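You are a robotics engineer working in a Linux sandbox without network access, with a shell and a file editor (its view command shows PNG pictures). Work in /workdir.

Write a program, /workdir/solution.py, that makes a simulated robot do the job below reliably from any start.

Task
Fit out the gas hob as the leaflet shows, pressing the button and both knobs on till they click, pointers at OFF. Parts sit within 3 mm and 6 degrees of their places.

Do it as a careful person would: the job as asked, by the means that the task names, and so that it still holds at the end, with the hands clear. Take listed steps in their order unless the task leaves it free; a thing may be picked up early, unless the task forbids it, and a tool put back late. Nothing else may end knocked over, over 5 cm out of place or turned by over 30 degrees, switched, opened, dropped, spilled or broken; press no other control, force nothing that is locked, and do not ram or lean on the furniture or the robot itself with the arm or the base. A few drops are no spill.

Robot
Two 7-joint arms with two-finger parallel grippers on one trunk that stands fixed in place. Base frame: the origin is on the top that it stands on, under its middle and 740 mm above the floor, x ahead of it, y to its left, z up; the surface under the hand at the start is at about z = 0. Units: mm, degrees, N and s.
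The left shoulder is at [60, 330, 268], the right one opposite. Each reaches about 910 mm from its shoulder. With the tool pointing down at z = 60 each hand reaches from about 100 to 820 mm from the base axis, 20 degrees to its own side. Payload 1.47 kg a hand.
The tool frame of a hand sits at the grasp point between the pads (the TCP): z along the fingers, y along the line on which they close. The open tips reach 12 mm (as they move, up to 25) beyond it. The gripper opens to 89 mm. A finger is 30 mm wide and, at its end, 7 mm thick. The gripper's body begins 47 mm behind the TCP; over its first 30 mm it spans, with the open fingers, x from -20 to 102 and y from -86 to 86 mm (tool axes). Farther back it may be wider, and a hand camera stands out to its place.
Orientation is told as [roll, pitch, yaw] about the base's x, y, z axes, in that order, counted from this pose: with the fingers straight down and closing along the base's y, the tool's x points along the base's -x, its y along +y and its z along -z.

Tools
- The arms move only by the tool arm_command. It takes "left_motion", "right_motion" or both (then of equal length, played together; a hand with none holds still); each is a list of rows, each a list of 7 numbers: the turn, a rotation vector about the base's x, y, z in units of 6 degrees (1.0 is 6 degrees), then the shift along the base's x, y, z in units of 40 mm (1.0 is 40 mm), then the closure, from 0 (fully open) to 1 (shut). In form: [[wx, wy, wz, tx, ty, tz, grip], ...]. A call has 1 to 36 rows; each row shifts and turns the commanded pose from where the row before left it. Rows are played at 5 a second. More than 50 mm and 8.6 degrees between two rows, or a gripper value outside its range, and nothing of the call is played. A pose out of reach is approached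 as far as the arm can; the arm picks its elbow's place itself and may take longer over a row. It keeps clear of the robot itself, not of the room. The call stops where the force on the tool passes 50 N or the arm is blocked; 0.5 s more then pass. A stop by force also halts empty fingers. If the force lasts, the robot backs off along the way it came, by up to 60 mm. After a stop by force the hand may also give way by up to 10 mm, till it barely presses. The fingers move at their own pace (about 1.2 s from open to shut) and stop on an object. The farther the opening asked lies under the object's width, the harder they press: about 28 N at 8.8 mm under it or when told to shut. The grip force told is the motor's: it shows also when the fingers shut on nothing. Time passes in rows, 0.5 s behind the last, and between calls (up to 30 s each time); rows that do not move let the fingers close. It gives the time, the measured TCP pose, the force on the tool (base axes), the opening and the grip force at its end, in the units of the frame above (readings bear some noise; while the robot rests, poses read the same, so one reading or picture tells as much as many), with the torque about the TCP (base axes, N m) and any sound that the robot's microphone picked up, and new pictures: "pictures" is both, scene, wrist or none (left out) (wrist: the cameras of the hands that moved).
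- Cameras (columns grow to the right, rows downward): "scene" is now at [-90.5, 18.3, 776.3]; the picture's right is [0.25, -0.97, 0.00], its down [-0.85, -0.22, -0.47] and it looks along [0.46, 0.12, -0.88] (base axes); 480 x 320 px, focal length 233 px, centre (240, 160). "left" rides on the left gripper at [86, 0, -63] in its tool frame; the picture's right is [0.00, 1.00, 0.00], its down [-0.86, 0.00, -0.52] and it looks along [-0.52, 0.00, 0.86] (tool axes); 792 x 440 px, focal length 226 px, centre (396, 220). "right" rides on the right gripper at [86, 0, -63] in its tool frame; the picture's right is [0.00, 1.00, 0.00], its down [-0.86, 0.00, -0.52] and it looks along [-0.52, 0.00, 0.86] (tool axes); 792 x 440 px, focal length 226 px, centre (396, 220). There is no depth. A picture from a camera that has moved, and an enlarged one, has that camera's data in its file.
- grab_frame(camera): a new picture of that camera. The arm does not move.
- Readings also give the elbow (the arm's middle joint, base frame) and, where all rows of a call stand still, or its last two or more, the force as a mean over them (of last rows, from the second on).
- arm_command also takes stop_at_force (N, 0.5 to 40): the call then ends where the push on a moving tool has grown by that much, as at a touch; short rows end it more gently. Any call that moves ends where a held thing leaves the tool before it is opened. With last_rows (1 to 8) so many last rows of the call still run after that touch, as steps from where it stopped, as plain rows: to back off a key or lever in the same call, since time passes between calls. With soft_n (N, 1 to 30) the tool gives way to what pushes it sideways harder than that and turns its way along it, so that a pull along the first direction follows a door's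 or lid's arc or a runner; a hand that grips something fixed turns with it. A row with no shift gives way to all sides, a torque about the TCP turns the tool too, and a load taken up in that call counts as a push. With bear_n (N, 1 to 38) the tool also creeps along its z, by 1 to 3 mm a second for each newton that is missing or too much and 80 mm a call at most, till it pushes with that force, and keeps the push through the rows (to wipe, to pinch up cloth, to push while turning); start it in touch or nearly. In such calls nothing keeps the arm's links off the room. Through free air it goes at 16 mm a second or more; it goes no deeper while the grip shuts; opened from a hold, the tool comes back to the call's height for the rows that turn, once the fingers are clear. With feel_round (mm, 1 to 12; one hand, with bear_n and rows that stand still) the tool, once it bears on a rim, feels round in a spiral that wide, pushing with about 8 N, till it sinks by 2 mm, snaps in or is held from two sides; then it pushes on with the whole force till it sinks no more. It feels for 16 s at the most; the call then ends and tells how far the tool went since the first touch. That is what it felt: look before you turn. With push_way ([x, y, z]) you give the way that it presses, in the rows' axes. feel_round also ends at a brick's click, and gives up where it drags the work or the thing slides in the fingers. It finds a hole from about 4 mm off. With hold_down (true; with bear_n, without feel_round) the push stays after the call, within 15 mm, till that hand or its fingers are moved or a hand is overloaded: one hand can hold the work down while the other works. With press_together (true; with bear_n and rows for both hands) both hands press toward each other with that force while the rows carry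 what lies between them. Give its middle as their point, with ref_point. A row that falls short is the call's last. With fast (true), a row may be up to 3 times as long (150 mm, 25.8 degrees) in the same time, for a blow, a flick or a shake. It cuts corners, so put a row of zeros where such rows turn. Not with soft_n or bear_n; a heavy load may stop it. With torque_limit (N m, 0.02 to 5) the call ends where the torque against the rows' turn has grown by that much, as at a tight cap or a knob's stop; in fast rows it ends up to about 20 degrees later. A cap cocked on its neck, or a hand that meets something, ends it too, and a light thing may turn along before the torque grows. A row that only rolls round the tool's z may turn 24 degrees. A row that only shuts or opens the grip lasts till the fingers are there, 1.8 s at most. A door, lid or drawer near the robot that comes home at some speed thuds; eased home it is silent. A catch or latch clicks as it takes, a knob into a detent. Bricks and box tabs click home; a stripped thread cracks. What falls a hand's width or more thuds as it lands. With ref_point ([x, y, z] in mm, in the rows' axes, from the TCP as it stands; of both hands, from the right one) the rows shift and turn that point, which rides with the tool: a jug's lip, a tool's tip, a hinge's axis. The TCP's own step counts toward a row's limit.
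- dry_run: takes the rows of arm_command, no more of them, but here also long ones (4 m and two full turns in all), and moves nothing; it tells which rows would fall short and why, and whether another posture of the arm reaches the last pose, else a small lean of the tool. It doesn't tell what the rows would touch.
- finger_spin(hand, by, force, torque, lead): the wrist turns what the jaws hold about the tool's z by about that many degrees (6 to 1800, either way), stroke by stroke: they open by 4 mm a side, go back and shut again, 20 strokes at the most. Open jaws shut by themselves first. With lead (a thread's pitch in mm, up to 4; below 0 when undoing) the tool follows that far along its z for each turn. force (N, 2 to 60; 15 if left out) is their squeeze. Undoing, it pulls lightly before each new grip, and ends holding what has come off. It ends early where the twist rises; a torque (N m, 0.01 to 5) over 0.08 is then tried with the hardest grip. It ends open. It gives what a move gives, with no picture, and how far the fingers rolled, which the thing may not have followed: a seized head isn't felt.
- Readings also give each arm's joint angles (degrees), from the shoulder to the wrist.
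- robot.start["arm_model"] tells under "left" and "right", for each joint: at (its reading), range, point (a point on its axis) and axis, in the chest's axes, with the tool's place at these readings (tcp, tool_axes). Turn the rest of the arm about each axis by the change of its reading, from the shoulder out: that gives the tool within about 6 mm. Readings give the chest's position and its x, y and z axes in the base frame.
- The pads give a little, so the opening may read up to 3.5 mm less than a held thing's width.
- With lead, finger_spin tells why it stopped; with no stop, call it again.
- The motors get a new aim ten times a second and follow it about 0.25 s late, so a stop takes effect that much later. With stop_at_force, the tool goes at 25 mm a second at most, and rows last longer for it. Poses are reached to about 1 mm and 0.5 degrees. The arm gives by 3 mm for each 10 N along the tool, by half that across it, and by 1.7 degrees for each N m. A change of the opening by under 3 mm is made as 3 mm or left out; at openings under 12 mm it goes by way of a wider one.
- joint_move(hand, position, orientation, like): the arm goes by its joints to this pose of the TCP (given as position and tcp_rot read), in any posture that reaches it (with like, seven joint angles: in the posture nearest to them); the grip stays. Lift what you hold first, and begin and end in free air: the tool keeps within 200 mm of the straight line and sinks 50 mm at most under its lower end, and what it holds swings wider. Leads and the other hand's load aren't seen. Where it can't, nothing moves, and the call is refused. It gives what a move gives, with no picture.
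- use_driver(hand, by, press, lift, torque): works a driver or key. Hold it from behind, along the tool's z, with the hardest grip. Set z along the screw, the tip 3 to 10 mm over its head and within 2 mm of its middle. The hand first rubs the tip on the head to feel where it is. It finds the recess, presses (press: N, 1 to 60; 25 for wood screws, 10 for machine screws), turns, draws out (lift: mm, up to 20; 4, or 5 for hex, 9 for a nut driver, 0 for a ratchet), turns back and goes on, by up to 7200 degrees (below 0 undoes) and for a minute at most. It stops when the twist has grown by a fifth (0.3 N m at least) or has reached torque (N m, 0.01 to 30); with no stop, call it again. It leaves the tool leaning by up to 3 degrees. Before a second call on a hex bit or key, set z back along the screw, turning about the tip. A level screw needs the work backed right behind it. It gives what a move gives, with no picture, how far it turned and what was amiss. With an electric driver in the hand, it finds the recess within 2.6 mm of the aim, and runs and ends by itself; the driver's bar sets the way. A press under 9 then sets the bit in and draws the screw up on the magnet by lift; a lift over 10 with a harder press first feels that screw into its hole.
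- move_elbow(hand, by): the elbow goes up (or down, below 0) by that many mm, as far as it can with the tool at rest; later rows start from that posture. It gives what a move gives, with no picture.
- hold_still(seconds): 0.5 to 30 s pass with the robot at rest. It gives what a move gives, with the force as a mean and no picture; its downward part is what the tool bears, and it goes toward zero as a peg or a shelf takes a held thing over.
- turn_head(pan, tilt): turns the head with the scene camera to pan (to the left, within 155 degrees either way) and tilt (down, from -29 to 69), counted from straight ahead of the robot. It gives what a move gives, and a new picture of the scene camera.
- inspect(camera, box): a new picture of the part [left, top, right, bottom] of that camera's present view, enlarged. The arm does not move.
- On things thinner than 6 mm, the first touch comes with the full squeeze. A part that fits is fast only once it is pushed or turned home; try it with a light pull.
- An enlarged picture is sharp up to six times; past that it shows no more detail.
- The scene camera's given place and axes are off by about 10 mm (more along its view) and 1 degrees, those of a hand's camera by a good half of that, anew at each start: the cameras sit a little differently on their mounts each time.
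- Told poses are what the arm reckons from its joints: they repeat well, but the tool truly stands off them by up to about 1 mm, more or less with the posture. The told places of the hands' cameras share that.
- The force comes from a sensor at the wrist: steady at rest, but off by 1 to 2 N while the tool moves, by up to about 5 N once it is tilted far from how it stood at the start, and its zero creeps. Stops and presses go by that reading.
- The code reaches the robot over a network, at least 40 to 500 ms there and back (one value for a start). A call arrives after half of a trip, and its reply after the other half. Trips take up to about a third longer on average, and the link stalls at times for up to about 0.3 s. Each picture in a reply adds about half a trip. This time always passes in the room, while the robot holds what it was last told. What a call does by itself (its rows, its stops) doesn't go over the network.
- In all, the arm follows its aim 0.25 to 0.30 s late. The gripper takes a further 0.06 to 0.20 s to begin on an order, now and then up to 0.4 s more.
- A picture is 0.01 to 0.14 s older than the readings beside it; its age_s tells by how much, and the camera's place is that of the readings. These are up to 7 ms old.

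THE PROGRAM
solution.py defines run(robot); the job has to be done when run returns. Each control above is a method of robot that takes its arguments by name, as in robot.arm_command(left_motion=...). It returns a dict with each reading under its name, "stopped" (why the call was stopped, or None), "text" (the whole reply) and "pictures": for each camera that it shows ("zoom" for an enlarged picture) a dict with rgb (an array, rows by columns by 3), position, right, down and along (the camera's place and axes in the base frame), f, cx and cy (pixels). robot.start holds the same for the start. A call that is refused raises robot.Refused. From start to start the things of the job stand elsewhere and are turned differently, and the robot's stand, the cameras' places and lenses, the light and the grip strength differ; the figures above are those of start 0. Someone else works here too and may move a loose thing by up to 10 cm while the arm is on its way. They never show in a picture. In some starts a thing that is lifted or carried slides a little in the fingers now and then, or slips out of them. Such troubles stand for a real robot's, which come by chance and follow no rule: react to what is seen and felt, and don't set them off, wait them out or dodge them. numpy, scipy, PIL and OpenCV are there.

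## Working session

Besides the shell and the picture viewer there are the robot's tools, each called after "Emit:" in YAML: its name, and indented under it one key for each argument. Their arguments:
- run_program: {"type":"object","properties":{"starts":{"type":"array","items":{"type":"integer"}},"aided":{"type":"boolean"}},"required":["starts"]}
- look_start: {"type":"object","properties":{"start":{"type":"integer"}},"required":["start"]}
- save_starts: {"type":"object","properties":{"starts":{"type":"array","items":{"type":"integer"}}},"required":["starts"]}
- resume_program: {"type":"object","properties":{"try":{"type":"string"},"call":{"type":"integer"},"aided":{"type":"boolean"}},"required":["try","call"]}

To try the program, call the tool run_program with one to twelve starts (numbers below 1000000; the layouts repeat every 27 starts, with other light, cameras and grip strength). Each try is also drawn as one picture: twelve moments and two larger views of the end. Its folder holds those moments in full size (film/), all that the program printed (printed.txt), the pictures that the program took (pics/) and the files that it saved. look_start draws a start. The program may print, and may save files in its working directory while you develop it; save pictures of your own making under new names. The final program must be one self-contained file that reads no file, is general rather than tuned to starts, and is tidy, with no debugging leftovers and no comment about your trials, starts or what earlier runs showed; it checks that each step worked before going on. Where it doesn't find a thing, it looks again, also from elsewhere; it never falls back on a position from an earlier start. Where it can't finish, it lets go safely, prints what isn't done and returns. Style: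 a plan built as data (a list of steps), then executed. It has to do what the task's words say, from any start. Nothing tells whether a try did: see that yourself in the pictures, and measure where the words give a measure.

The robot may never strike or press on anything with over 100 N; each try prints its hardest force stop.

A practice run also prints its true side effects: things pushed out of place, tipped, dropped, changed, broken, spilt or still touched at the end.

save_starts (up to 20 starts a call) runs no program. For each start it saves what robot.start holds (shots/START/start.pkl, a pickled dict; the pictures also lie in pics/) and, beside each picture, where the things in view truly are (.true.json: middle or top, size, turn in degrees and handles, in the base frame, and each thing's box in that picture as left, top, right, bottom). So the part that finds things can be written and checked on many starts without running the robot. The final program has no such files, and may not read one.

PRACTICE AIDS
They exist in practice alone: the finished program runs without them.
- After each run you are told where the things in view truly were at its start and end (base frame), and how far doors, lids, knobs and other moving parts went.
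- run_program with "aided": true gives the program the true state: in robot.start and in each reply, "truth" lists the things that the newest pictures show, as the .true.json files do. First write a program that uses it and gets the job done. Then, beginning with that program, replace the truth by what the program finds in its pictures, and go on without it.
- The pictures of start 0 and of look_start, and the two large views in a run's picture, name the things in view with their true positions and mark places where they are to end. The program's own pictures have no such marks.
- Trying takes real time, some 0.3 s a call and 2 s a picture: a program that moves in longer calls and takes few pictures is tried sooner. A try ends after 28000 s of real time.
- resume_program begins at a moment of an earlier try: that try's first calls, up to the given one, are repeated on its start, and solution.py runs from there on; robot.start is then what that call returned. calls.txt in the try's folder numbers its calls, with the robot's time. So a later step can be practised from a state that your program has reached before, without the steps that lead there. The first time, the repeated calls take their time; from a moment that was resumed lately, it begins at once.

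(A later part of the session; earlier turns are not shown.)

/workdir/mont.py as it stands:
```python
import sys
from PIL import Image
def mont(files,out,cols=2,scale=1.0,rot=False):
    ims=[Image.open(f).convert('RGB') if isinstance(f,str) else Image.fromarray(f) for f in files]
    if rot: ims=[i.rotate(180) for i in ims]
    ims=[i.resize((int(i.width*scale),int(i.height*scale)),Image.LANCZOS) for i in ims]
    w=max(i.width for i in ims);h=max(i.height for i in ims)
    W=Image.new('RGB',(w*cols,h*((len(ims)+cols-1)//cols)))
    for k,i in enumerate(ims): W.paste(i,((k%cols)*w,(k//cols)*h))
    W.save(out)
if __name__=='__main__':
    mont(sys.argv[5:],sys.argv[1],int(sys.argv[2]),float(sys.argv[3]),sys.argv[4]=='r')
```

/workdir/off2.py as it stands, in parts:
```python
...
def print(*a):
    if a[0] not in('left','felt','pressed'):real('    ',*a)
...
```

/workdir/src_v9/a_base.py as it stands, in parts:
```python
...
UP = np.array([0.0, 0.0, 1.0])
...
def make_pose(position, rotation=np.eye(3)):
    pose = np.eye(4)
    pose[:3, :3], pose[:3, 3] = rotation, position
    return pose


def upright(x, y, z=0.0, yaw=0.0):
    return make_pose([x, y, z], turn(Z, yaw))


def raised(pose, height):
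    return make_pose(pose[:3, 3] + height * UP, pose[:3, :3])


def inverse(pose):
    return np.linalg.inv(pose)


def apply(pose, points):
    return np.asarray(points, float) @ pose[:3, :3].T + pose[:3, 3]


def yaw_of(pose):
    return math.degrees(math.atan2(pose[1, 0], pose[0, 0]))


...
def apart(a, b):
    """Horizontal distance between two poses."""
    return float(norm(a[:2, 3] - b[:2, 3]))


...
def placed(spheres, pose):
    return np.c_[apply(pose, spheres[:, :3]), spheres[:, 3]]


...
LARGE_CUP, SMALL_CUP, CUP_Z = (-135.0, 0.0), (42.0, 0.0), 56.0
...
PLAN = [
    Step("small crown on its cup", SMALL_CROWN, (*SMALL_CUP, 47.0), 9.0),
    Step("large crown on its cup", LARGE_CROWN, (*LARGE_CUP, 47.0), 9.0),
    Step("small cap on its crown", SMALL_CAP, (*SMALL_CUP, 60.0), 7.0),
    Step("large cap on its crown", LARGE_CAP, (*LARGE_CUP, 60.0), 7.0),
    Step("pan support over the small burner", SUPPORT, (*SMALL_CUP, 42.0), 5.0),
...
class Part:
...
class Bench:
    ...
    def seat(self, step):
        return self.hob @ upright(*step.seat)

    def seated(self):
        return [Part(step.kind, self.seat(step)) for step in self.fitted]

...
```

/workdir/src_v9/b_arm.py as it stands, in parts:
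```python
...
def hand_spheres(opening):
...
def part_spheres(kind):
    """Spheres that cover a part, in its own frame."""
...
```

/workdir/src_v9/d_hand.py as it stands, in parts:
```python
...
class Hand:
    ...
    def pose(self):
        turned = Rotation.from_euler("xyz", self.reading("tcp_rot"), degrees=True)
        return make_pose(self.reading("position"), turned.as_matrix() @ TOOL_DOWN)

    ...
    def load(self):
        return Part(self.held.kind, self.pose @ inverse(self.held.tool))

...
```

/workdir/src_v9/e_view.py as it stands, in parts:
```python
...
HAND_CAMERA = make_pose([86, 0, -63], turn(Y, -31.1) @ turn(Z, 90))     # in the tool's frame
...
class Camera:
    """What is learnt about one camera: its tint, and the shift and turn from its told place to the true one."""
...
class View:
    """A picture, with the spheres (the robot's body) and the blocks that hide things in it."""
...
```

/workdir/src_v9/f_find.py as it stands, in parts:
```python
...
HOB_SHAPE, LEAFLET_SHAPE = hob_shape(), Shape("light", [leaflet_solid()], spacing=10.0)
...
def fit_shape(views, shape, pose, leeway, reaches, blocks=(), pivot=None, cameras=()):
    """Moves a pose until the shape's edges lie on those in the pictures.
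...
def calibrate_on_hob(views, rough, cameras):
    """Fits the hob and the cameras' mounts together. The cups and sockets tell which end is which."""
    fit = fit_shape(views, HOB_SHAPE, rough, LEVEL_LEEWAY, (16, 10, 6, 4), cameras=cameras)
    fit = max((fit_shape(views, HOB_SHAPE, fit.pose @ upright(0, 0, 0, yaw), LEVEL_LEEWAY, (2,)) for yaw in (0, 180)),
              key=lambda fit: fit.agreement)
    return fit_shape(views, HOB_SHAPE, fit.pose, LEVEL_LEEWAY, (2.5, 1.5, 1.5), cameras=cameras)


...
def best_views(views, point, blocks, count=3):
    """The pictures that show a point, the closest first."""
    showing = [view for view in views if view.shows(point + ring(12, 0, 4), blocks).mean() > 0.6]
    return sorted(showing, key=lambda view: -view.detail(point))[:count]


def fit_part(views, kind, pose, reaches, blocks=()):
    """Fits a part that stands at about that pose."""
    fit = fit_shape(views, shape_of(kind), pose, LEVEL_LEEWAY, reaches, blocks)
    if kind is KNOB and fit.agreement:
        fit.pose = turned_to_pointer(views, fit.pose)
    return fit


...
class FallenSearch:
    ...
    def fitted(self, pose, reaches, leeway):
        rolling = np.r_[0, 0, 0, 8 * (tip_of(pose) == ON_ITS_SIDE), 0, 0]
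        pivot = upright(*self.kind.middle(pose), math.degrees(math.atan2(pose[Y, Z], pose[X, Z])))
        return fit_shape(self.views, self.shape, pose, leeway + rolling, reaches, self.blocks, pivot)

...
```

```bash
cd /workdir && cat src/f_find.py
```

```text
# ----------------------------------------------------------------------------------------------------
# Finding things in pictures

# Mixes of the colours in which the ground is brighter than a thing of that colour.
CONTRASTS = {"steel": [7 * GREEN], "light": [3 * GREEN - 1.5 * GREY], "dark": [3 * GREEN + 1.5 * GREY],
             "glossy": [3 * GREEN + 1.5 * GREY, 5 * GREEN], "red": [GREY - 1.5 * RED, -2.5 * RED],
             "shiny": [4 * GREEN - 2 * GREY, 2.5 * GREY, -2.5 * GREY]}
MOUNT_ERROR = np.array([5.0, 5.0, 5.0, 0.6, 0.6, 0.6])
LEVEL_LEEWAY = np.array([15.0, 15.0, 0, 0, 0, 8.0])     # of a thing that stands on something level
LEANING_LEEWAY = LEVEL_LEEWAY + [0, 0, 8, 12, 12, 0]
FAINTEST_EDGE = 0.22
CLOSE_BY = 260.0
OUTLINE, SPOT, RIM = range(3)
POINTER = np.array([(x, y, KNOB.height) for x, y in ((-1.5, 4), (1.5, 4), (1.5, 16.2), (-1.5, 16.2))])


def box(x, y, z):
    return np.array(list(itertools.product(x, y, z)), float)


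def lathed(*profile):
    return np.vstack([ring(radius, z, 48) for radius, z in profile])


def circle(centre, radius, z):
    return ring(radius, z, int(np.clip(2 * radius, 10, 48))) + [*centre, 0]


def underneath(radius, z):
    return ring(radius, z, 30)[::-1]


@dataclass
class Shape:
    """How a thing looks: the corners of its convex solids, and closed lines round its finer features."""
    colour: str
    solids: list
    spots: tuple = ()       # darker than what is round them
    rims: tuple = ()        # darker or brighter, as the light falls
    spacing: float = 3.0
    tolerance: float = 0.8  # an edge that is found this near to its place counts as agreeing

    def along(self, loop):
        """Points spaced along a closed line, and the line's directions there."""
        spans = np.roll(loop, -1, 0) - loop
        counts = np.maximum(np.round(norm(spans) / self.spacing), 1).astype(int)
        side = np.repeat(np.arange(len(counts)), counts)
        shares = (np.arange(len(side)) - (np.cumsum(counts) - counts)[side] + 0.5) / counts[side]
        return loop[side] + shares[:, None] * spans[side], unit(spans[side])

    def markings(self):
        """Rows of point, direction, normal and sort. A line runs counterclockwise round its normal."""
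        rows = [np.zeros((0, 10))]
        for sort, loop in [(SPOT, spot) for spot in self.spots] + [(RIM, rim) for rim in self.rims]:
            points, ways = self.along(loop)
            normal = unit(np.cross(loop, np.roll(loop, -1, 0)).sum(0))
            rows.append(np.c_[points, ways, np.tile([*normal, sort], (len(points), 1))])
        return np.vstack(rows)

    def outline(self, pose, eye):
        """Points on the outline seen from `eye`, and its directions there."""
        ahead = unit(pose[:3, 3] - eye) if np.abs(self.solids[0]).max() < 50 else -UP
        right = unit(np.cross(ahead, [0.1, 1, 0.2]))
        to_eye = inverse(make_pose(eye, np.c_[right, np.cross(right, ahead), -ahead])) @ pose

        def flat(points):
            seen = apply(to_eye, points).astype(np.float32)
            return seen[:, :2] / np.maximum(-seen[:, 2:], 1)

        hulls = [solid[cv2.convexHull(flat(solid), returnPoints=False).ravel()] for solid in self.solids]
        lines = [self.along(hull) for hull in hulls]
        points, ways = map(np.vstack, zip(*lines))
        owner = np.repeat(np.arange(len(hulls)), [len(line) for line, _ in lines])
        keep, seen, depths = np.ones(len(points), bool), flat(points), -apply(to_eye, points)[:, 2]
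        for index, corners in enumerate(map(flat, hulls)):
            outward = unit(np.roll(corners, -1, 0) - corners) @ [[0, -1], [1, 0]]
            keep &= (owner == index) | ((seen @ outward.T - (corners * outward).sum(1)).max(1) * depths > 1)
        return points[keep], ways[keep]

    def edges(self, pose, eye):
        """Points on the edges seen from `eye`, the edges' directions there, and the sort of each edge."""
        (points, ways), marks = self.outline(pose, eye), self.markings
        marks = marks[(unit(apply(inverse(pose), eye) - marks[:, :3]) * marks[:, 6:9]).sum(1) > 0.25]
        sorts = np.r_[np.full(len(points), OUTLINE), marks[:, 9].astype(int)]
        return np.vstack([points, marks[:, :3]]), np.vstack([ways, marks[:, 3:6]]), sorts

    def stencil(self, yaw, cell, band):
        """Weights that give 1 on a map where the shape is 1 and the ground round it is 0."""
        plans = [solid @ turn(Z, yaw)[:2].T / cell for solid in self.solids]
        reach = math.ceil(band / cell)
        half = math.ceil(np.abs(np.vstack(plans)).max()) + reach + 1
        body = np.zeros((2 * half + 1,) * 2, np.uint8)
        for plan in plans:
            cv2.fillConvexPoly(body, cv2.convexHull(((plan + half) * 16).astype(np.int32)), 1, shift=4)
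        pen = cv2.getStructuringElement(cv2.MORPH_ELLIPSE, (2 * reach + 1,) * 2)
        inner, outer = body - cv2.erode(body, pen), cv2.dilate(body, pen) - body
        return (inner / inner.sum() - outer / outer.sum()).astype(np.float32)


def all_round(points, count):
    return [points @ turn(Z, angle).T for angle in np.arange(count) * 360 / count]


def support_shape():
    quarter = [box((69.1, 78.8), (-78.8, 78.8), (28.1, 37.8)), box((25, 78.8), (-3.9, 3.9), (39.8, 47.9)),
               lathed((4, 0), (4, 28))[::4] + [SUPPORT_LEG, SUPPORT_LEG, 0]]
    return Shape("dark", [solid for piece in quarter for solid in all_round(piece, 4)], spacing=5, tolerance=1.5)


def crown_shape(radius, fallen):
    """Its plumb faces mirror the bench, so of an upright one only the top makes the outline."""
    inner, outer, bore, spigot = radius - 1.7, radius + 0.1, radius - 14.6, radius - 9.4
    notch = np.array([(inner, 0.75, 20), (inner, -0.75, 20), (outer, -0.75, 19.5), (outer, 0.75, 19.5)])
    slot = np.array([(outer, 0.75, 19), (outer, -0.75, 19), (outer, -0.75, 13.2), (outer, 0.75, 13.2)])
    top, bottom, mouth = (radius - 0.2, 19.3), (radius - 0.2, 9.5), circle((0, 0), bore, 19.4)
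    if not fallen:
        return Shape("light", [lathed(top)], all_round(notch, 24), [mouth])
    return Shape("shiny", [lathed(top, bottom), lathed((spigot, 0.3), (spigot, 9))],
                 all_round(notch, 24) + all_round(slot, 24), [mouth, underneath(bore, 0)])


def cap_shape(radius):
    solids = [lathed((radius - 0.1, 7.1), (radius - 0.1, 14.2), (radius - 1.85, 16)),
              lathed((radius - 16.8, 0), (radius - 15.6, 1.3), (radius - 15.6, 7))]
    return Shape("dark", solids, rims=[underneath(radius - 16.2, 0.6)])


@functools.cache
def shape_of(kind, fallen=False):
    if kind is SUPPORT:
        return support_shape()
    if kind is KNOB:
        return Shape("glossy", [lathed((18, 0), (17.7, 22), (15.7, 24))], [underneath(3.4, 1.2)],
                     [POINTER] if fallen else ())
    if kind is BUTTON:
        return Shape("red", [lathed((10.9, 0), (10.7, 16), (8.7, 18))], [underneath(4.4, 1.2)],
                     [circle((0, 0), 10.7, 16), circle((0, 0), 8.7, 18), underneath(10.9, 0)] if fallen else ())
    return crown_shape(kind.radius, fallen) if kind.colour == "light" else cap_shape(kind.radius)


def hob_shape():
    plate = box(*np.outer(PLATE_HALF, (-1, 1)), (BODY_Z, PLATE_Z))
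    body = box(*np.outer(BODY_HALF, (-1, 1)), (0, BODY_Z))
    rims = [circle(LARGE_CUP, radius, CUP_Z - 0.4) for radius in (21.3, 31.8)]
    rims += [circle(SMALL_CUP, radius, CUP_Z - 0.4) for radius in (15.0, 24.8)]
    rims += [circle(xy, radius, 47.0) for xy in SOCKETS for radius in (6.0, 8.8)]
    return Shape("steel", [plate, body], [circle(xy, 2.55, PLATE_Z + 0.7) for xy in OFF_DOTS], rims, 6.0)


def leaflet_solid():
    (length, depth), ridge = LEAFLET_HALF, LEAFLET_HALF[1] - LEAFLET_LEAN * LEAFLET_HEIGHT
    return np.vstack([box((-length, length), (-depth, depth), [0]),
                      box((-length, length), [ridge], [LEAFLET_HEIGHT])])


HOB_SHAPE, LEAFLET_SHAPE = hob_shape(), Shape("light", [leaflet_solid()], spacing=10.0)
POINTER_SHAPE = Shape("light", [POINTER], spacing=0.5)


@dataclass
class Match:
    """Where a picture shows the edges of a shape."""
    view: View
    points: np.ndarray      # in the shape's frame
    pixels: np.ndarray
    normals: np.ndarray
    sorts: np.ndarray
    looked_for: int         # how many edge points are in sight
    in_all: int

    def misses(self, pose, mount=None):
        return ((self.view.project(apply(pose, self.points), mount) - self.pixels) * self.normals).sum(1)


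def expected_edges(view, shape, pose, blocks):
    """Where the pose puts those edges of the shape that the picture can show, or None."""
    points, ways, sorts = shape.edges(pose, view.eye)
    in_all, shown = len(points), view.shows(apply(pose, points), blocks)
    shown &= (sorts == OUTLINE) | (view.scale(apply(pose, points)) * shape.spacing > 2.5)
    if shown.sum() < 6:
        return None
    points, ways, sorts = points[shown], ways[shown], sorts[shown]
    pixels = view.project(apply(pose, points))
    normals = unit(view.project(apply(pose, points + 0.1 * ways)) - pixels) @ [[0, 1], [-1, 0]]
    return Match(view, points, pixels, normals, sorts, len(points), in_all)


def edge_strength(edges, colour, shifts, width=1.0):
    """How strongly each edge shows when it is shifted by each of these amounts, all in pixels."""
    inner, outer = (sample(edges.view.colours, (edges.pixels + side * edges.normals)[:, None] + shifts)
                    for side in (-width, width))
    change = (outer - inner) / ((outer + inner) @ GREY / 2).mean(1)[:, None, None]
    contrast, brighter = np.max([change @ mix for mix in CONTRASTS[colour]], 0), 2.5 * change @ GREY
    return np.choose(edges.sorts[:, None], [contrast, brighter, np.abs(brighter)])


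def match_edges(view, shape, pose, reach, blocks=()):
    """Looks for each edge of the shape within `reach` mm of where the pose puts it."""
    edges = expected_edges(view, shape, pose, blocks)
    if edges is None:
        return None
    spans = np.maximum(reach * view.scale(apply(pose, edges.points)), 1.5)
    steps = np.linspace(-1, 1, 2 * int(np.clip(2 * np.median(spans), 4, 24)) + 1)
    strength = edge_strength(edges, shape.colour, (spans[:, None] * steps)[..., None] * edges.normals[:, None])
    best = np.argmax(strength * (1 - 0.4 * steps ** 2), 1)
    at = np.clip(best, 1, len(steps) - 2)
    before, peak, after = (strength[np.arange(len(at)), at + i] for i in (-1, 0, 1))
    finer = np.clip((before - after) / (2 * np.minimum(before - 2 * peak + after, -1e-6)), -1, 1)
    pixels = edges.pixels + (spans * (steps[at] + finer * (steps[1] - steps[0])))[:, None] * edges.normals
    found = (best == at) & (peak > FAINTEST_EDGE)
    return replace(edges, points=edges.points[found], pixels=pixels[found], normals=edges.normals[found],
                   sorts=edges.sorts[found])


@dataclass
class Fit:
    pose: np.ndarray
    agreement: float = 0.0      # the share of the edges in sight that were found in their place
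    in_sight: float = 0.0       # the share of the edges in sight, in the best picture
    markings: float = 0.0       # the part of the agreement that comes from spots and rims

    @property
    def sureness(self):
        return self.agreement * min(1.0, 0.5 + self.in_sight)

    @property
    def is_sure(self):
        return self.sureness > 0.6

    @property
    def merit(self):
        """Of two fits to the same outline, the one that also explains markings is the better."""
        return self.sureness + 2 * min(self.markings, 0.12) * self.agreement


def fit_shape(views, shape, pose, leeway, reaches, blocks=(), pivot=None, cameras=()):
    """Moves a pose until the shape's edges lie on those in the pictures.

    `leeway` is the likely shift and turn along the axes of `pivot`, by default the shape's own.
    The mounts of the given cameras are corrected along with the pose.
    """
    pivot = pose if pivot is None else pivot
    held_at, scales = inverse(pivot) @ pose, np.concatenate([leeway] + [MOUNT_ERROR] * len(cameras))
    state = np.concatenate([np.zeros(6)] + [camera.mount / MOUNT_ERROR for camera in cameras])
    free = np.flatnonzero(scales)

    def unpack(state):
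        change, *mounts = (state * scales).reshape(-1, 6)
        return pivot @ make_pose(change[:3], rotation_by(change[3:])) @ held_at, dict(zip(cameras, mounts))

    def misses(state):
        pose, mounts = unpack(state)
        return np.concatenate([match.misses(pose, mounts.get(match.view.camera)) for match in matches])

    for reach in reaches:
        matches = list(filter(None, (match_edges(view, shape, pose, reach, blocks) for view in views)))
        if sum(len(match.points) for match in matches) < 6:
            return Fit(pose)
        scale = np.concatenate([match.view.scale(apply(pose, match.points)) for match in matches])
        errors, step = misses(state), np.zeros(len(free))
        slopes = np.stack([misses(state + 0.01 * nudge) - errors for nudge in np.eye(len(state))[free]], 1) / 0.01
        for width in np.array([1, 0.5, 0.3, 0.2, 0.15]) * reach:
            left = errors + slopes @ step
            weights = 1 / (1 + (left / np.maximum(width * scale, 0.4)) ** 2) ** 2 / (1 + (0.7 * scale) ** 2)
            normal = (slopes.T * weights) @ slopes + np.eye(len(free))
            step = -np.linalg.solve(normal, slopes.T @ (weights * errors) + state[free])
        state[free] += step
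        pose, mounts = unpack(state)
        for camera, mount in mounts.items():
            camera.mount = mount
    agreeing = np.abs(errors + slopes @ step) < np.maximum(0.8, shape.tolerance * scale)
    shares = agreeing / sum(match.looked_for for match in matches)
    return Fit(pose, shares.sum(), max(match.looked_for / match.in_all for match in matches),
               shares[np.concatenate([match.sorts for match in matches]) != OUTLINE].sum())


def solid_map(views, grid, bench, blocks=()):
    """For each point of a level grid: 0.5 where a thing is seen, -0.5 where the bench is, 0 where neither."""
    total, weight = np.zeros(grid.shape[:2]), np.full(grid.shape[:2], 1e-4)
    for view in views:
        share = view.shows(grid, blocks) * view.detail(grid) ** 2
        total, weight = total + share * (0.5 - view.at(view.bench, grid)), weight + share
    return (total / weight * bench.holds(grid)).astype(np.float32)


def likely_places(solid, grid, shape, yaws, band, least):
    """Upright poses at which the shape stands out in a solid map, the clearest first."""
    cell = norm(grid[0, 1] - grid[0, 0])
    scores = np.array([cv2.filter2D(solid, -1, shape.stencil(yaw, cell, band), borderType=cv2.BORDER_CONSTANT)
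                       for yaw in yaws])
    best = scores.max(0)
    peaks = np.argwhere((best > least) & (best == cv2.dilate(best, np.ones((9, 9)))))
    return [upright(*grid[i, j, :2], 0, yaws[np.argmax(scores[:, i, j])])
            for i, j in sorted(peaks, key=lambda peak: -best[tuple(peak)])]


def bench_grid(bench, cell, z, around=None):
    """A level grid over the whole bench, or else close round a point."""
    corners = apply(bench.top, box(*np.outer(bench.top_half, (-1, 1)), [0]))[:, :2]
    low, high = corners.min(0), corners.max(0)
    return level_grid(*((low, high) if around is None else (around[:2] - CLOSE_BY, around[:2] + CLOSE_BY)), cell, z)


def find_hob(views, bench):
    """The rough pose of the hob's plate, either way round, or None."""
    grid = bench_grid(bench, 6, PLATE_Z)
    places = likely_places(solid_map(views, grid, bench), grid, HOB_SHAPE, range(0, 180, 3), 24, 0.5)
    return places[0] if places else None


def calibrate_on_hob(views, rough, cameras):
    """Fits the hob and the cameras' mounts together. The cups and sockets tell which end is which."""
    fit = fit_shape(views, HOB_SHAPE, rough, LEVEL_LEEWAY, (16, 10, 6, 4), cameras=cameras)
    fit = max((fit_shape(views, HOB_SHAPE, fit.pose @ upright(0, 0, 0, yaw), LEVEL_LEEWAY, (2,)) for yaw in (0, 180)),
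              key=lambda fit: fit.agreement)
    return fit_shape(views, HOB_SHAPE, fit.pose, LEVEL_LEEWAY, (2.5, 1.5, 1.5), cameras=cameras)


def find_leaflet(views, bench):
    """The pose of the leaflet, which stands with its back to the wall, or None."""
    views = [view for view in views if view.eye[2] > LEAFLET_HEIGHT + 50]
    grid, blocks = bench_grid(bench, 6, 0), bench.hob_blocks()
    yaws = yaw_of(bench.top) + np.arange(-45, 46, 3)
    places = likely_places(solid_map(views, grid, bench, blocks), grid, LEAFLET_SHAPE, yaws, 24, 0.2)
    places = [place for place in places if bench.holds(apply(place, circle((0, 40), 80, 0))).all()][:4]
    fits = [fit_shape(views, LEAFLET_SHAPE, place, LEVEL_LEEWAY, (40, 25, 12, 6, 4), blocks) for place in places]
    return max(fits, key=lambda fit: fit.agreement).pose if fits else None


def best_views(views, point, blocks, count=3):
    """The pictures that show a point, the closest first."""
    showing = [view for view in views if view.shows(point + ring(12, 0, 4), blocks).mean() > 0.6]
    return sorted(showing, key=lambda view: -view.detail(point))[:count]


def fit_part(views, kind, pose, reaches, blocks=()):
    """Fits a part that stands at about that pose."""
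    fit = fit_shape(views, shape_of(kind), pose, LEVEL_LEEWAY, reaches, blocks)
    if kind is KNOB and fit.agreement:
        fit.pose = turned_to_pointer(views, fit.pose)
    return fit


def turned_to_pointer(views, pose):
    """A knob's pose, turned about its axis so that its y runs along the white pointer."""
    angles = np.arange(-180, 180, 2.0)
    rays = apply(pose, np.linspace((0, 6, KNOB.height), (0, 13, KNOB.height), 6) @ turn(Z, -angles))
    light = sum(view.at(view.shade, rays).mean(1) * view.scale(pose[:3, 3]) ** 2 for view in views)
    rough = pose @ upright(0, 0, 0, angles[np.argmax(gaussian_filter1d(light, 4, mode="wrap"))])
    fit = fit_shape(views, POINTER_SHAPE, rough, LEVEL_LEEWAY * 2, (2, 1.2, 0.8))
    return rough @ upright(0, 0, 0, yaw_of(inverse(rough) @ fit.pose)) if fit.is_sure else rough


def fit_held(view, grip, tool, tolerance):
    """Fits a part in the fingers. Unless it looks to be where it was, it may have slid or swung."""
    kind, expected = grip.kind, tool @ inverse(grip.tool)
    fit = fit_shape([view], shape_of(kind), expected, LEVEL_LEEWAY, (4, 3, 2, 1.5))
    stayed = apart(fit.pose, expected) < tolerance
    if not (fit.is_sure and stayed):
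        pads = tool @ upright(0, 0, tip_reach(kind.width) - 4)
        swings, sway = ((0, 10, -10, 20, -20, 32, -32), 6.0) if kind is SUPPORT else ((0,), 2.5)
        guesses = [raised(pads @ make_pose(np.zeros(3), turn(Y, swing)) @ inverse(pads) @ expected, height)
                   for swing in swings for height in (0, -5, 5)]
        leeway, reaches = np.array([4, 2, 4, 1, sway, 8]), (8, 5, 3, 2, 1.5)
        slid = max((fit_shape([view], shape_of(kind), guess, leeway, reaches, pivot=pads) for guess in guesses),
                   key=lambda fit: fit.sureness)
        fit = fit if stayed and slid.sureness < fit.sureness + 0.1 else slid
    if kind is KNOB:
        fit.pose = turned_to_pointer([view], fit.pose)
    return fit


def looks_gone(views, part, blocks):
    """Whether a picture shows the bare bench where the part was."""
    points = apply(part.pose, part_spheres(part.kind)[:, :3])
    return any(view.shows(points, blocks).mean() > 0.7 and np.median(view.at(view.bench, points)) > 0.7
               for view in views)


def find_parts(views, bench, around=None):
    """The parts that stand on the bench in these pictures, as (kind, fit), the surest first."""
    blocks, sightings = bench.screens(), []
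    for kinds, z, yaws in (([SUPPORT], 34, range(0, 90, 4)), (ROUND_KINDS, 14, [0])):
        grid = bench_grid(bench, 4, z, around)
        solid = solid_map(views, grid, bench, blocks)
        for kind in kinds:
            for place in likely_places(solid, grid, shape_of(kind), yaws, 8, 0.25)[:12]:
                closest = best_views(views, raised(place, z)[:3, 3], blocks)
                sightings.append((kind, fit_part(closest, kind, place, (9, 6, 4, 2), blocks)))
    kept = []
    for kind, fit in sorted(sightings, key=lambda sighting: -sighting[1].sureness):
        if fit.is_sure and all(apart(fit.pose, other.pose) > 25 for _, other in kept):
            kept.append((kind, fit))
    return kept


def ways_to_lie(kind):
    """The tips and yaws with which a fallen part may come to rest. A flat one may lean on something."""
    if kind is SUPPORT:
        return [(UPRIGHT, yaw) for yaw in range(0, 90, 5)]
    leaning = list(itertools.product((20, 40, 140, 160), range(0, 360, 30))) if kind.rim else []
    return [(UPRIGHT, 0), (UPSIDE_DOWN, 0)] + [(ON_ITS_SIDE, yaw) for yaw in range(0, 360, 15)] + leaning


@dataclass
class FallenSearch:
    """Searches pictures for a part that may lie any way up, level or leaning on something."""
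    views: list
    bench: Bench
    kind: Kind

    def __post_init__(self):
        self.shape, self.blocks = shape_of(self.kind, fallen=True), self.bench.screens()
        self.step = 2 + 0.05 * self.kind.radius
        self.shifts = self.step * box(range(-6, 7), range(-6, 7), [0])

    def scanned(self, pose):
        """The pose, shifted on the level to where most of the shape's edges show."""
        middle, found = self.kind.middle(pose), [np.zeros((10, len(self.shifts)))]
        for edges in filter(None, (expected_edges(view, self.shape, pose, self.blocks) for view in self.views)):
            shifts = edges.view.project(middle + self.shifts) - edges.view.project(middle)
            strength = edge_strength(edges, self.shape.colour, shifts, 0.6 * self.step * edges.view.scale(middle))
            found.append(np.clip(strength[edges.sorts != SPOT] / FAINTEST_EDGE - 0.5, 0, 1))
        shares = np.vstack(found).mean(0)
        return Fit(make_pose(self.shifts[np.argmax(shares)]) @ pose, shares.max(), 1.0)

    def fitted(self, pose, reaches, leeway):
        rolling = np.r_[0, 0, 0, 8 * (tip_of(pose) == ON_ITS_SIDE), 0, 0]
        pivot = upright(*self.kind.middle(pose), math.degrees(math.atan2(pose[Y, Z], pose[X, Z])))
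        return fit_shape(self.views, self.shape, pose, leeway + rolling, reaches, self.blocks, pivot)

    def refined(self, rough):
        """A level fit and a leaning one. The freer fit counts for less, the more so if it only floats."""
        pose = turned_to_pointer(self.views, rough.pose) if self.kind is KNOB else rough.pose
        leaning = self.fitted(pose, np.geomspace(1 + 0.2 * self.kind.radius, 1.5, 6), LEANING_LEEWAY)
        leaning.agreement -= 0.16 if abs(leaning.pose[Z, Z]) > 0.998 else 0.08
        return self.fitted(pose, (4, 2, 1.5), LEVEL_LEEWAY), leaning

    def is_possible(self, fit):
        """Whether the fit is not one of a known part, and sinks into nothing."""
        corners, (_, body, leaflet) = apply(fit.pose, np.vstack(self.shape.solids)), self.blocks
        known = [part for part in self.bench.loose + self.bench.seated()
                 if (part.kind is SUPPORT) == (self.kind is SUPPORT)]
        solids = [leaflet] + [part.block for part in self.bench.seated() if part.kind is not SUPPORT]
        return (corners[:, 2].min() > -3 and body.distance(corners).min() > -1
                and all(norm(self.kind.middle(fit.pose) - part.middle) > 12 for part in known)
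                and all(solid.distance(corners).min() > -6 for solid in solids))

    def thinned(self, fits, count, sort_of):
        """The possible fits, the likeliest first, with no more than so many of a sort at any one place."""
        kept = []
        for fit in filter(self.is_possible, sorted(fits, key=lambda fit: -fit.merit)[:600]):
            alike = [norm(self.kind.middle(fit.pose) - self.kind.middle(other.pose)) < 20
                     for other in kept if sort_of(other.pose) == sort_of(fit.pose)]
            if fit.agreement > 0.2 and sum(alike) < count:
                kept.append(fit)
        return kept

    def guesses(self, tile):
        """The poses to scan from, unless there is only bare bench to be seen round that point."""
        points = tile + 1.3 * self.shifts + 9 * UP
        covered = [view.shows(points) & (view.at(view.bench, points) < 0.5) for view in self.views]
        floors = self.bench.floors(tile, 6 * self.step) if np.sum(covered) > 3 else []
        poses = [self.kind.lying(*tile[:2], *way) for way in ways_to_lie(self.kind)]
        lowest = [apply(pose, np.vstack(self.shape.solids))[:, 2].min() for pose in poses]
        return [raised(pose, floor - low) for floor in floors for pose, low in zip(poses, lowest)]

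    def fits(self, point, radius):
        """Fits within that distance of a point, the likeliest first."""
        tiles = 13 * self.step * box(range(-6, 7), range(-6, 7), [0])
        tiles = tiles[norm(tiles) <= radius] + [*point[:2], 0]
        roughs = [self.scanned(pose) for tile in tiles[self.bench.holds(tiles)] for pose in self.guesses(tile)]
        fits = [fit for rough in self.thinned(roughs, 4, tip_of)[:60] for fit in self.refined(rough)]
        return self.thinned(fits, 1, lambda pose: None)
```

```bash
cd /workdir && P=runs/061_start127/pics; python3 mont.py v/lo127.png 2 1.0 n $P/397_left.png $P/399_left.png $P/401_left.png $P/403_left.png; cat $P/397_left.json; cat off2.py | head -60
```

```text
{"position": [456.0, 299.7, 279.3], "right": [-0.6712, 0.7413, 0.0015], "down": [0.6357, 0.5745, 0.5157], "along": [0.3815, 0.3471, -0.8568], "f": 225.9, "cx": 396.0, "cy": 220.0, "age_s": 0.025}import sys,pickle,time,glob,copy
exec(''.join(open(f).read() for f in sorted(glob.glob('src/?_*.py'))))
from lay import truth
K={k.name:k for k in ROUND_KINDS+(SUPPORT,)};K['hob knob']=KNOB
class Mock:
    class Refused(Exception):pass
    def __init__(s,n):
        s.start=pickle.load(open(f'shots/{n}/start.pkl','rb'));s.r=dict(s.start);s.arm={h:Arm(s.start,h) for h in('left','right')};s.w=0;s.hops=0;s.t=0
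    def set(s,h,q):
        T=s.arm[h].tool_pose(q);s.r=dict(s.r,stopped=None,heard='snap');s.r[h+'_joint angles']=q;s.r[h+'_position']=T[:3,3];s.r[h+'_elbow']=s.arm[h].frames(q)[1][3][0];s.r[h+'_tcp_rot']=Rotation.from_matrix(T[:3,:3]@TOOL_DOWN).as_euler('xyz',degrees=True);return s.r
    def joint_move(s,hand,position,orientation,like):
        s.hops+=1;s.t+=1+np.abs(np.array(like)-s.r[hand+'_joint angles']).max()/45;return s.set(hand,np.array(like))
    def arm_command(s,left_motion=None,right_motion=None,**k):
        h='left' if left_motion else 'right';M=np.array(left_motion or right_motion);q=np.array(s.r[h+'_joint angles']);s.t+=.6+len(M)/5
        d=M[:,3:6].sum(0)*40
        if k.get('stop_at_force') and d[2]<-9:d[2]+=6 if -25<d[2] else 0
        q=s.arm[h].shifted(q,d)[-1,0];r=s.set(h,q);r[h+'_grip_width']=max((1-M[-1,6])*88.7,s.w);return r
def go(n):
    m=Mock(n);f=Fitter(m);b=f.bench;e=f.eyes;B=Bench()
    for t in truth(n):
        c=t['centre']
        if t['name']=='gas hob':B.hob=upright(*c[:2],0,t['yaw'])
        elif t['name']=='gas hob leaflet':B.leaflet=upright(*c[:2],0,t['yaw']+180)
        else:B.loose.append(Part(K[t['name']],upright(*c[:2],0,t['yaw'])))
    b.top,b.top_half=find_bench_top([e.view(k,p) for k,p in m.start['pictures'].items()])
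    for k in('wide','measure_loose','measure_held','measure_hob','check_seated','make_sure_of'):setattr(e,k,lambda *a:None)
    t0=time.time();out=[]
    out+=[round(yaw_of(b.top)),b.top_half.round(),[round(apply(inverse(b.top),h.arm.shoulder)[1]+b.top_half[1]) for h in f.rig.hands]]
    for h in f.rig.hands:out.append(len(e.spin(h,next(e.lookouts(h)),(-120,0,120))))
    b.hob,b.leaflet,b.loose=B.hob,B.leaflet,B.loose
    for h in f.rig.hands[::-1]:out.append(len(e.hob_views(h)))
    out.append(f'h{m.hops}')
    for step in PLAN:
        if not any(p.kind is step.kind for p in b.loose):b.fitted[step]=1;continue
        m.w=step.kind.width;h0=m.hops
        try:f.do(step)
        except Setback as x:out.append('FAIL '+step.label);break
        out.append(f'{m.hops-h0}{CH.pop()}');CH.append('')
    real(n,*out,f'sim {m.t:.0f} cpu {time.time()-t0:.0f}',flush=True)
CH=[''];_c=Chooser.choose
def choose(s,st):
    m=_c(s,st);CH[-1]+=m.hand.side[0]+str(m.grip.pitch or '');return m
Chooser.choose=choose
real=print
def print(*a):
    if a[0] not in('left','felt','pressed'):real('    ',*a)
for n in map(int,sys.argv[1:]):
    try:go(n)
    except Setback as x:real(n,'SURVEY FAIL',x)
```

View /workdir/v/lo127.png

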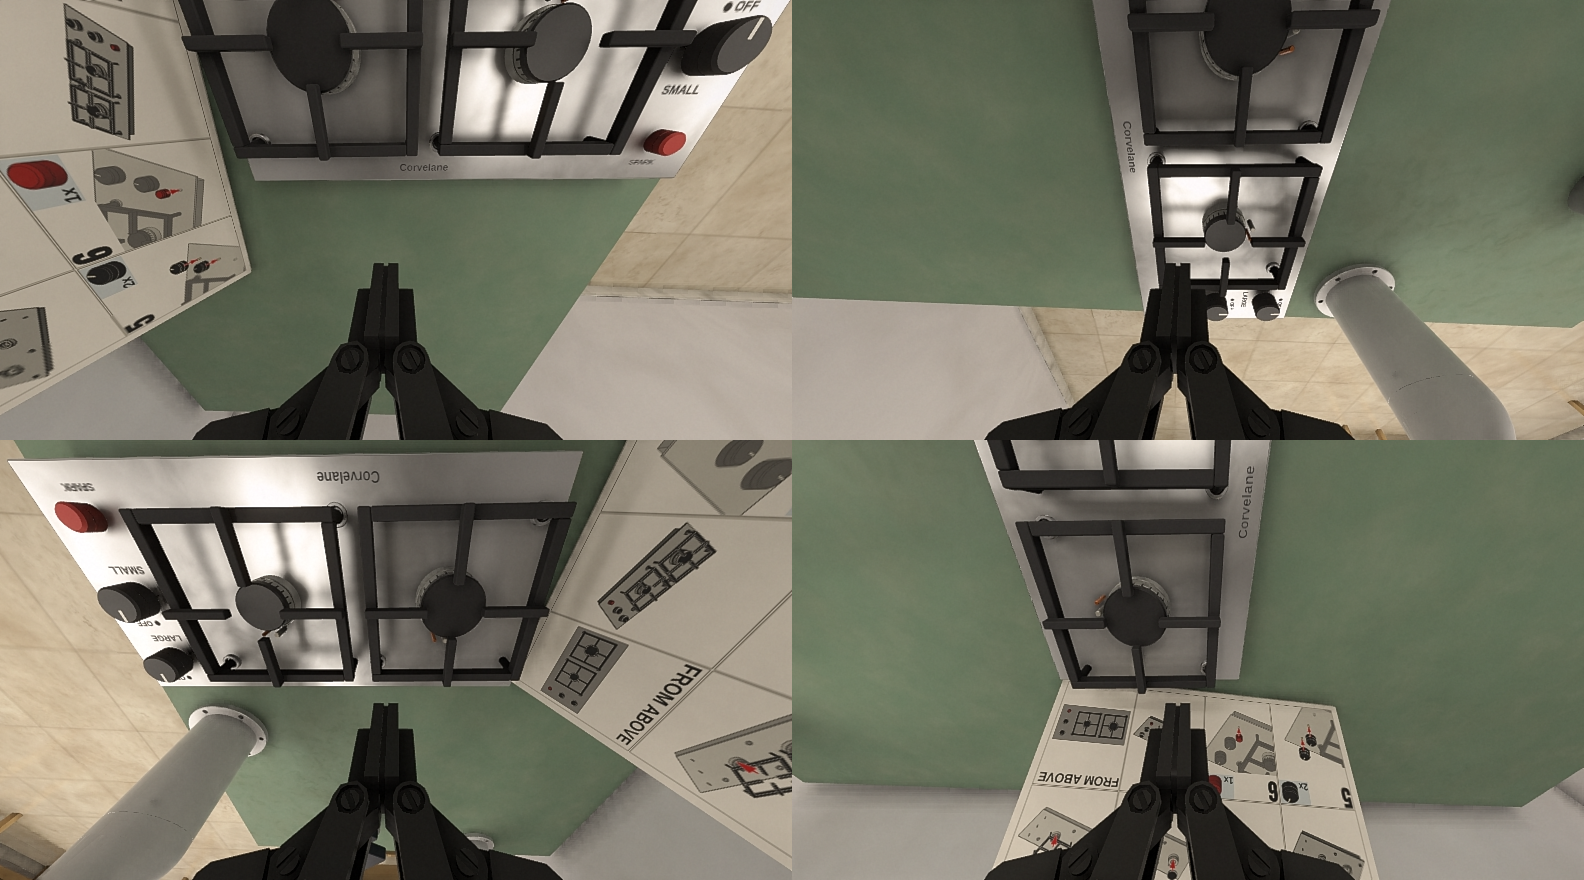

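```bash
cd /workdir && cat > lo.py <<'E'
import sys,glob,json,re,os
from PIL import Image
exec(''.join(open(f).read() for f in sorted(glob.glob(os.environ.get('SRC','src')+'/?_*.py'))))
np.set_printoptions(precision=1, suppress=True, linewidth=200)
def pic(f):
    p=json.load(open(f[:-4]+'.json')); p['rgb']=np.array(Image.open(f).convert('RGB')); return p
def mk(f,cam,opening=88.7,covers=()):
    p=pic(f); told=make_pose(p['position'],np.stack([p['right'],p['down'],p['along']],1))
    tool=told@inverse(HAND_CAMERA)
    v=View(p,cam,np.vstack([placed(hand_spheres(opening),tool),*covers])); v.tool=tool; v.name=os.path.basename(f); return v
if __name__=='__main__':
    d='runs/061_start127/pics/'
    cam=Camera(pic(d+'000_left.png'))
    fs=sorted(glob.glob(d+'???_left.png'))
    for f in fs[:45]:
        p=json.load(open(f[:-4]+'.json')); print(os.path.basename(f),p['position'],end='; ')
    print()
    views=[mk(f,cam) for f in fs[1:8]]
    fit=calibrate_on_hob(views,upright(379,338,0,132),[cam]); print(fit.pose[:2,3],yaw_of(fit.pose),fit.agreement,cam.mount)
    b=Bench(); b.hob=fit.pose; b.fitted=list(PLAN)
    last=[mk(d+f'{n}_left.png',cam,0) for n in (397,399,401,403)]
    for step,part in zip(PLAN,b.seated()):
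        c=best_views(last,part.middle,())
        f=fit_part(c,step.kind,part.pose,(8,5,3,1.5)); print(step.label,[v.name[:3] for v in c],f'{f.agreement:.2f} {f.in_sight:.2f} {apart(f.pose,part.pose):.1f}')
E
python3 lo.py; P=runs/061_start127/pics; python3 mont.py v/lo127b.png 2 1.0 n $P/375_left.png $P/392_zoom.png
```

```text
000_left.png [331.4, 486.6, 365.6]; 013_left.png [556.8, 403.7, 464.2]; 016_left.png [684.0, 330.1, 464.1]; 018_left.png [556.9, 256.3, 463.4]; 054_left.png [456.9, 304.4, 278.6]; 057_left.png [478.8, 302.7, 278.5]; 059_left.png [479.3, 323.8, 278.8]; 062_left.png [457.8, 324.6, 278.1]; 067_left.png [186.9, -29.4, 185.3]; 071_left.png [189.0, -29.0, 127.3]; 084_left.png [433.7, 395.0, 167.7]; 101_left.png [599.7, 759.1, 184.0]; 105_left.png [596.8, 760.6, 125.0]; 117_left.png [555.2, 251.3, 164.3]; 174_left.png [359.2, 112.0, 184.4]; 177_left.png [358.6, 113.0, 125.3]; 188_left.png [435.1, 389.5, 176.2]; 200_left.png [724.9, 471.5, 191.6]; 203_left.png [721.9, 471.6, 122.5]; 214_left.png [546.1, 276.5, 171.9]; 226_left.png [416.5, -68.5, 224.0]; 229_left.png [416.2, -68.2, 155.2]; 242_left.png [446.1, 454.8, 186.5]; 254_left.png [850.2, 453.7, 253.7]; 258_left.png [850.4, 454.4, 172.2]; 269_left.png [455.3, 255.1, 203.1]; 283_left.png [487.7, 560.4, 207.9]; 287_left.png [486.7, 557.0, 126.4]; 299_left.png [118.4, 428.9, 164.1]; 321_left.png [195.3, 88.2, 208.3]; 324_left.png [195.3, 89.7, 126.6]; 335_left.png [319.5, 529.3, 166.1]; 360_left.png [105.4, 221.9, 206.6]; 363_left.png [108.4, 220.8, 125.2]; 375_left.png [227.5, 548.3, 162.1]; 397_left.png [456.0, 299.7, 279.3]; 399_left.png [477.0, 298.6, 279.1]; 401_left.png [478.4, 319.5, 279.0]; 403_left.png [456.7, 320.5, 279.2]; 
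[380.1 338.4] 132.14900177144466 0.7554058844381425 [ 4.9 -6.2 -2.2  0.  -0.3  0.2]
small crown on its cup ['397', '401', '399'] 0.23 1.00 4.6
large crown on its cup ['399', '397', '401'] 0.10 1.00 2.3
small cap on its crown ['397', '401', '399'] 0.72 1.00 1.3
large cap on its crown ['399', '397', '401'] 0.78 1.00 1.8
pan support over the small burner ['397', '401', '399'] 0.93 1.00 1.0
pan support over the large burner ['399', '397', '401'] 0.90 1.00 1.2
rear knob, pointer at OFF ['401', '399'] 0.88 1.00 1.5
front knob, pointer at OFF ['397', '401'] 0.69 1.00 1.4
spark button ['397', '401'] 0.70 1.00 1.1
```

View /workdir/v/lo127b.png

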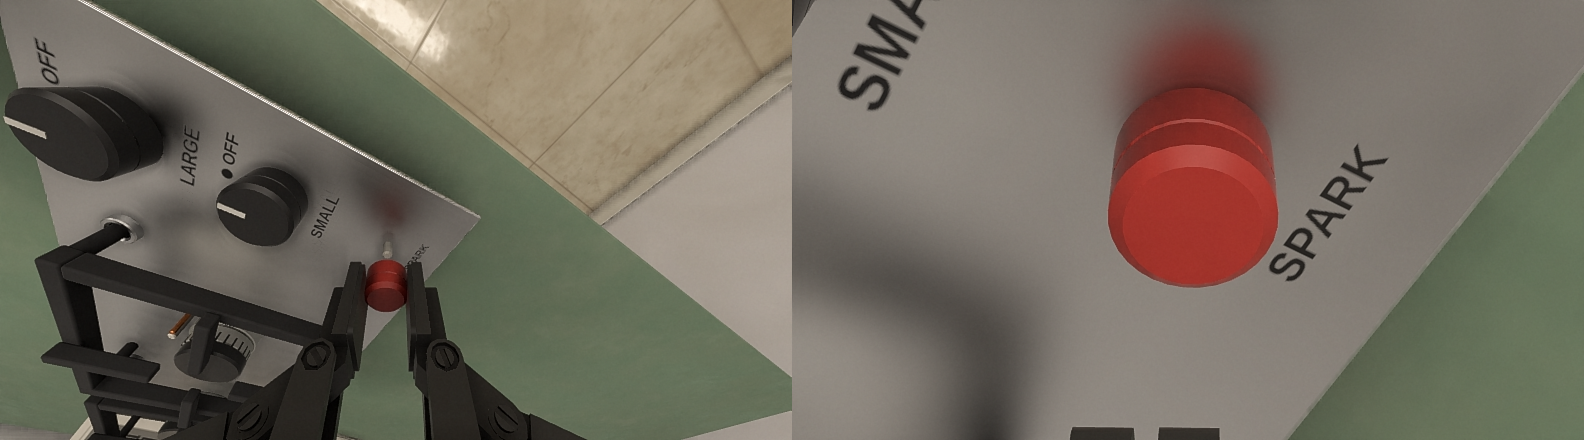

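```bash
cd /workdir && cat > lo2.py <<'E'
from lo import *
d='runs/061_start127/pics/'
cam=Camera(pic(d+'000_left.png'))
fs=sorted(glob.glob(d+'???_left.png'))
views=[mk(f,cam) for f in fs[1:8]]
fit=calibrate_on_hob(views,upright(379,338,0,132),[cam]); H0=fit.pose
b=Bench(); b.hob=fit.pose
for step,n in zip(PLAN,(84,117,188,214,242,269,299,335,375)):
    load=Part(step.kind,raised(b.seat(step),step.lead+14))
    covers=[placed(part_spheres(p.kind),p.pose) for p in b.seated()+[load]]
    v=mk(d+f'{n:03d}_left.png',cam,step.kind.width,covers)
    fit=fit_shape([v],HOB_SHAPE,b.hob,np.array([3,3,1,.2,.2,1]),(6,3,2,1.5))
    here=apply(inverse(b.hob),v.tool[:3,3]*[1,1,0]+CUP_Z*UP)
    b.hob=upright(*apply(fit.pose,here)[:2],0,yaw_of(fit.pose))@upright(*-here[:2])
    print(n,step.label,f'{fit.agreement:.2f} {fit.in_sight:.2f} yaw {yaw_of(b.hob):.2f}',b.hob[:2,3],'seat moved %.1f'%apart(b.seat(step),H0@upright(*step.seat)), Rotation.from_matrix((inverse(H0)@fit.pose)[:3,:3]).as_rotvec(degrees=True).round(2).tolist(),fit.pose[2,3].round(1))
    b.fitted.append(step)
last=[mk(d+f'{n}_left.png',cam,0) for n in (397,399,401,403)]
for step,part in zip(PLAN,b.seated()):
    c=best_views(last,part.middle,())
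    f=fit_part(c,step.kind,part.pose,(8,5,3,1.5)); print(step.label,[v.name[:3] for v in c],f'{f.agreement:.2f} {f.in_sight:.2f} {apart(f.pose,part.pose):.1f}')
E
python3 lo2.py
```

```text
84 small crown on its cup 0.64 0.59 yaw 132.16 [379.9 338.3] seat moved 0.3 [-0.03, 0.19, 0.01] 0.4
117 large crown on its cup 0.64 0.58 yaw 132.26 [380.2 339. ] seat moved 0.8 [-0.04, 0.18, 0.11] 0.2
188 small cap on its crown 0.67 0.49 yaw 132.18 [379.5 338.5] seat moved 0.6 [-0.09, 0.21, 0.03] 0.5
214 large cap on its crown 0.62 0.60 yaw 132.23 [379.9 338.8] seat moved 0.5 [-0.09, 0.25, 0.09] 0.4
242 pan support over the small burner 0.52 0.55 yaw 132.22 [379.3 338.7] seat moved 0.9 [0.09, 0.09, 0.07] 0.8
269 pan support over the large burner 0.51 0.13 yaw 132.33 [379.  337.7] seat moved 0.9 [-0.01, 0.07, 0.18] 0.6
299 rear knob, pointer at OFF 0.71 0.41 yaw 132.33 [377.3 336.2] seat moved 4.2 [0.02, 0.01, 0.18] 0.1
335 front knob, pointer at OFF 0.82 0.21 yaw 132.04 [376.9 336. ] seat moved 3.7 [0.03, -0.03, -0.11] 0.7
375 spark button 0.83 0.23 yaw 132.18 [375.8 335.1] seat moved 5.5 [-0.03, 0.03, 0.04] -0.1
small crown on its cup ['397', '401', '399'] 0.12 1.00 2.8
large crown on its cup ['399', '397', '401'] 0.10 1.00 3.8
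small cap on its crown ['397', '401', '399'] 0.72 1.00 6.1
large cap on its crown ['399', '397', '401'] 0.77 1.00 5.4
pan support over the small burner ['397', '401', '399'] 0.93 1.00 5.0
pan support over the large burner ['399', '397', '401'] 0.90 1.00 5.3
rear knob, pointer at OFF ['401', '399'] 0.87 1.00 5.7
front knob, pointer at OFF ['397', '401'] 0.69 1.00 4.8
spark button ['397', '401'] 0.72 1.00 4.8
```

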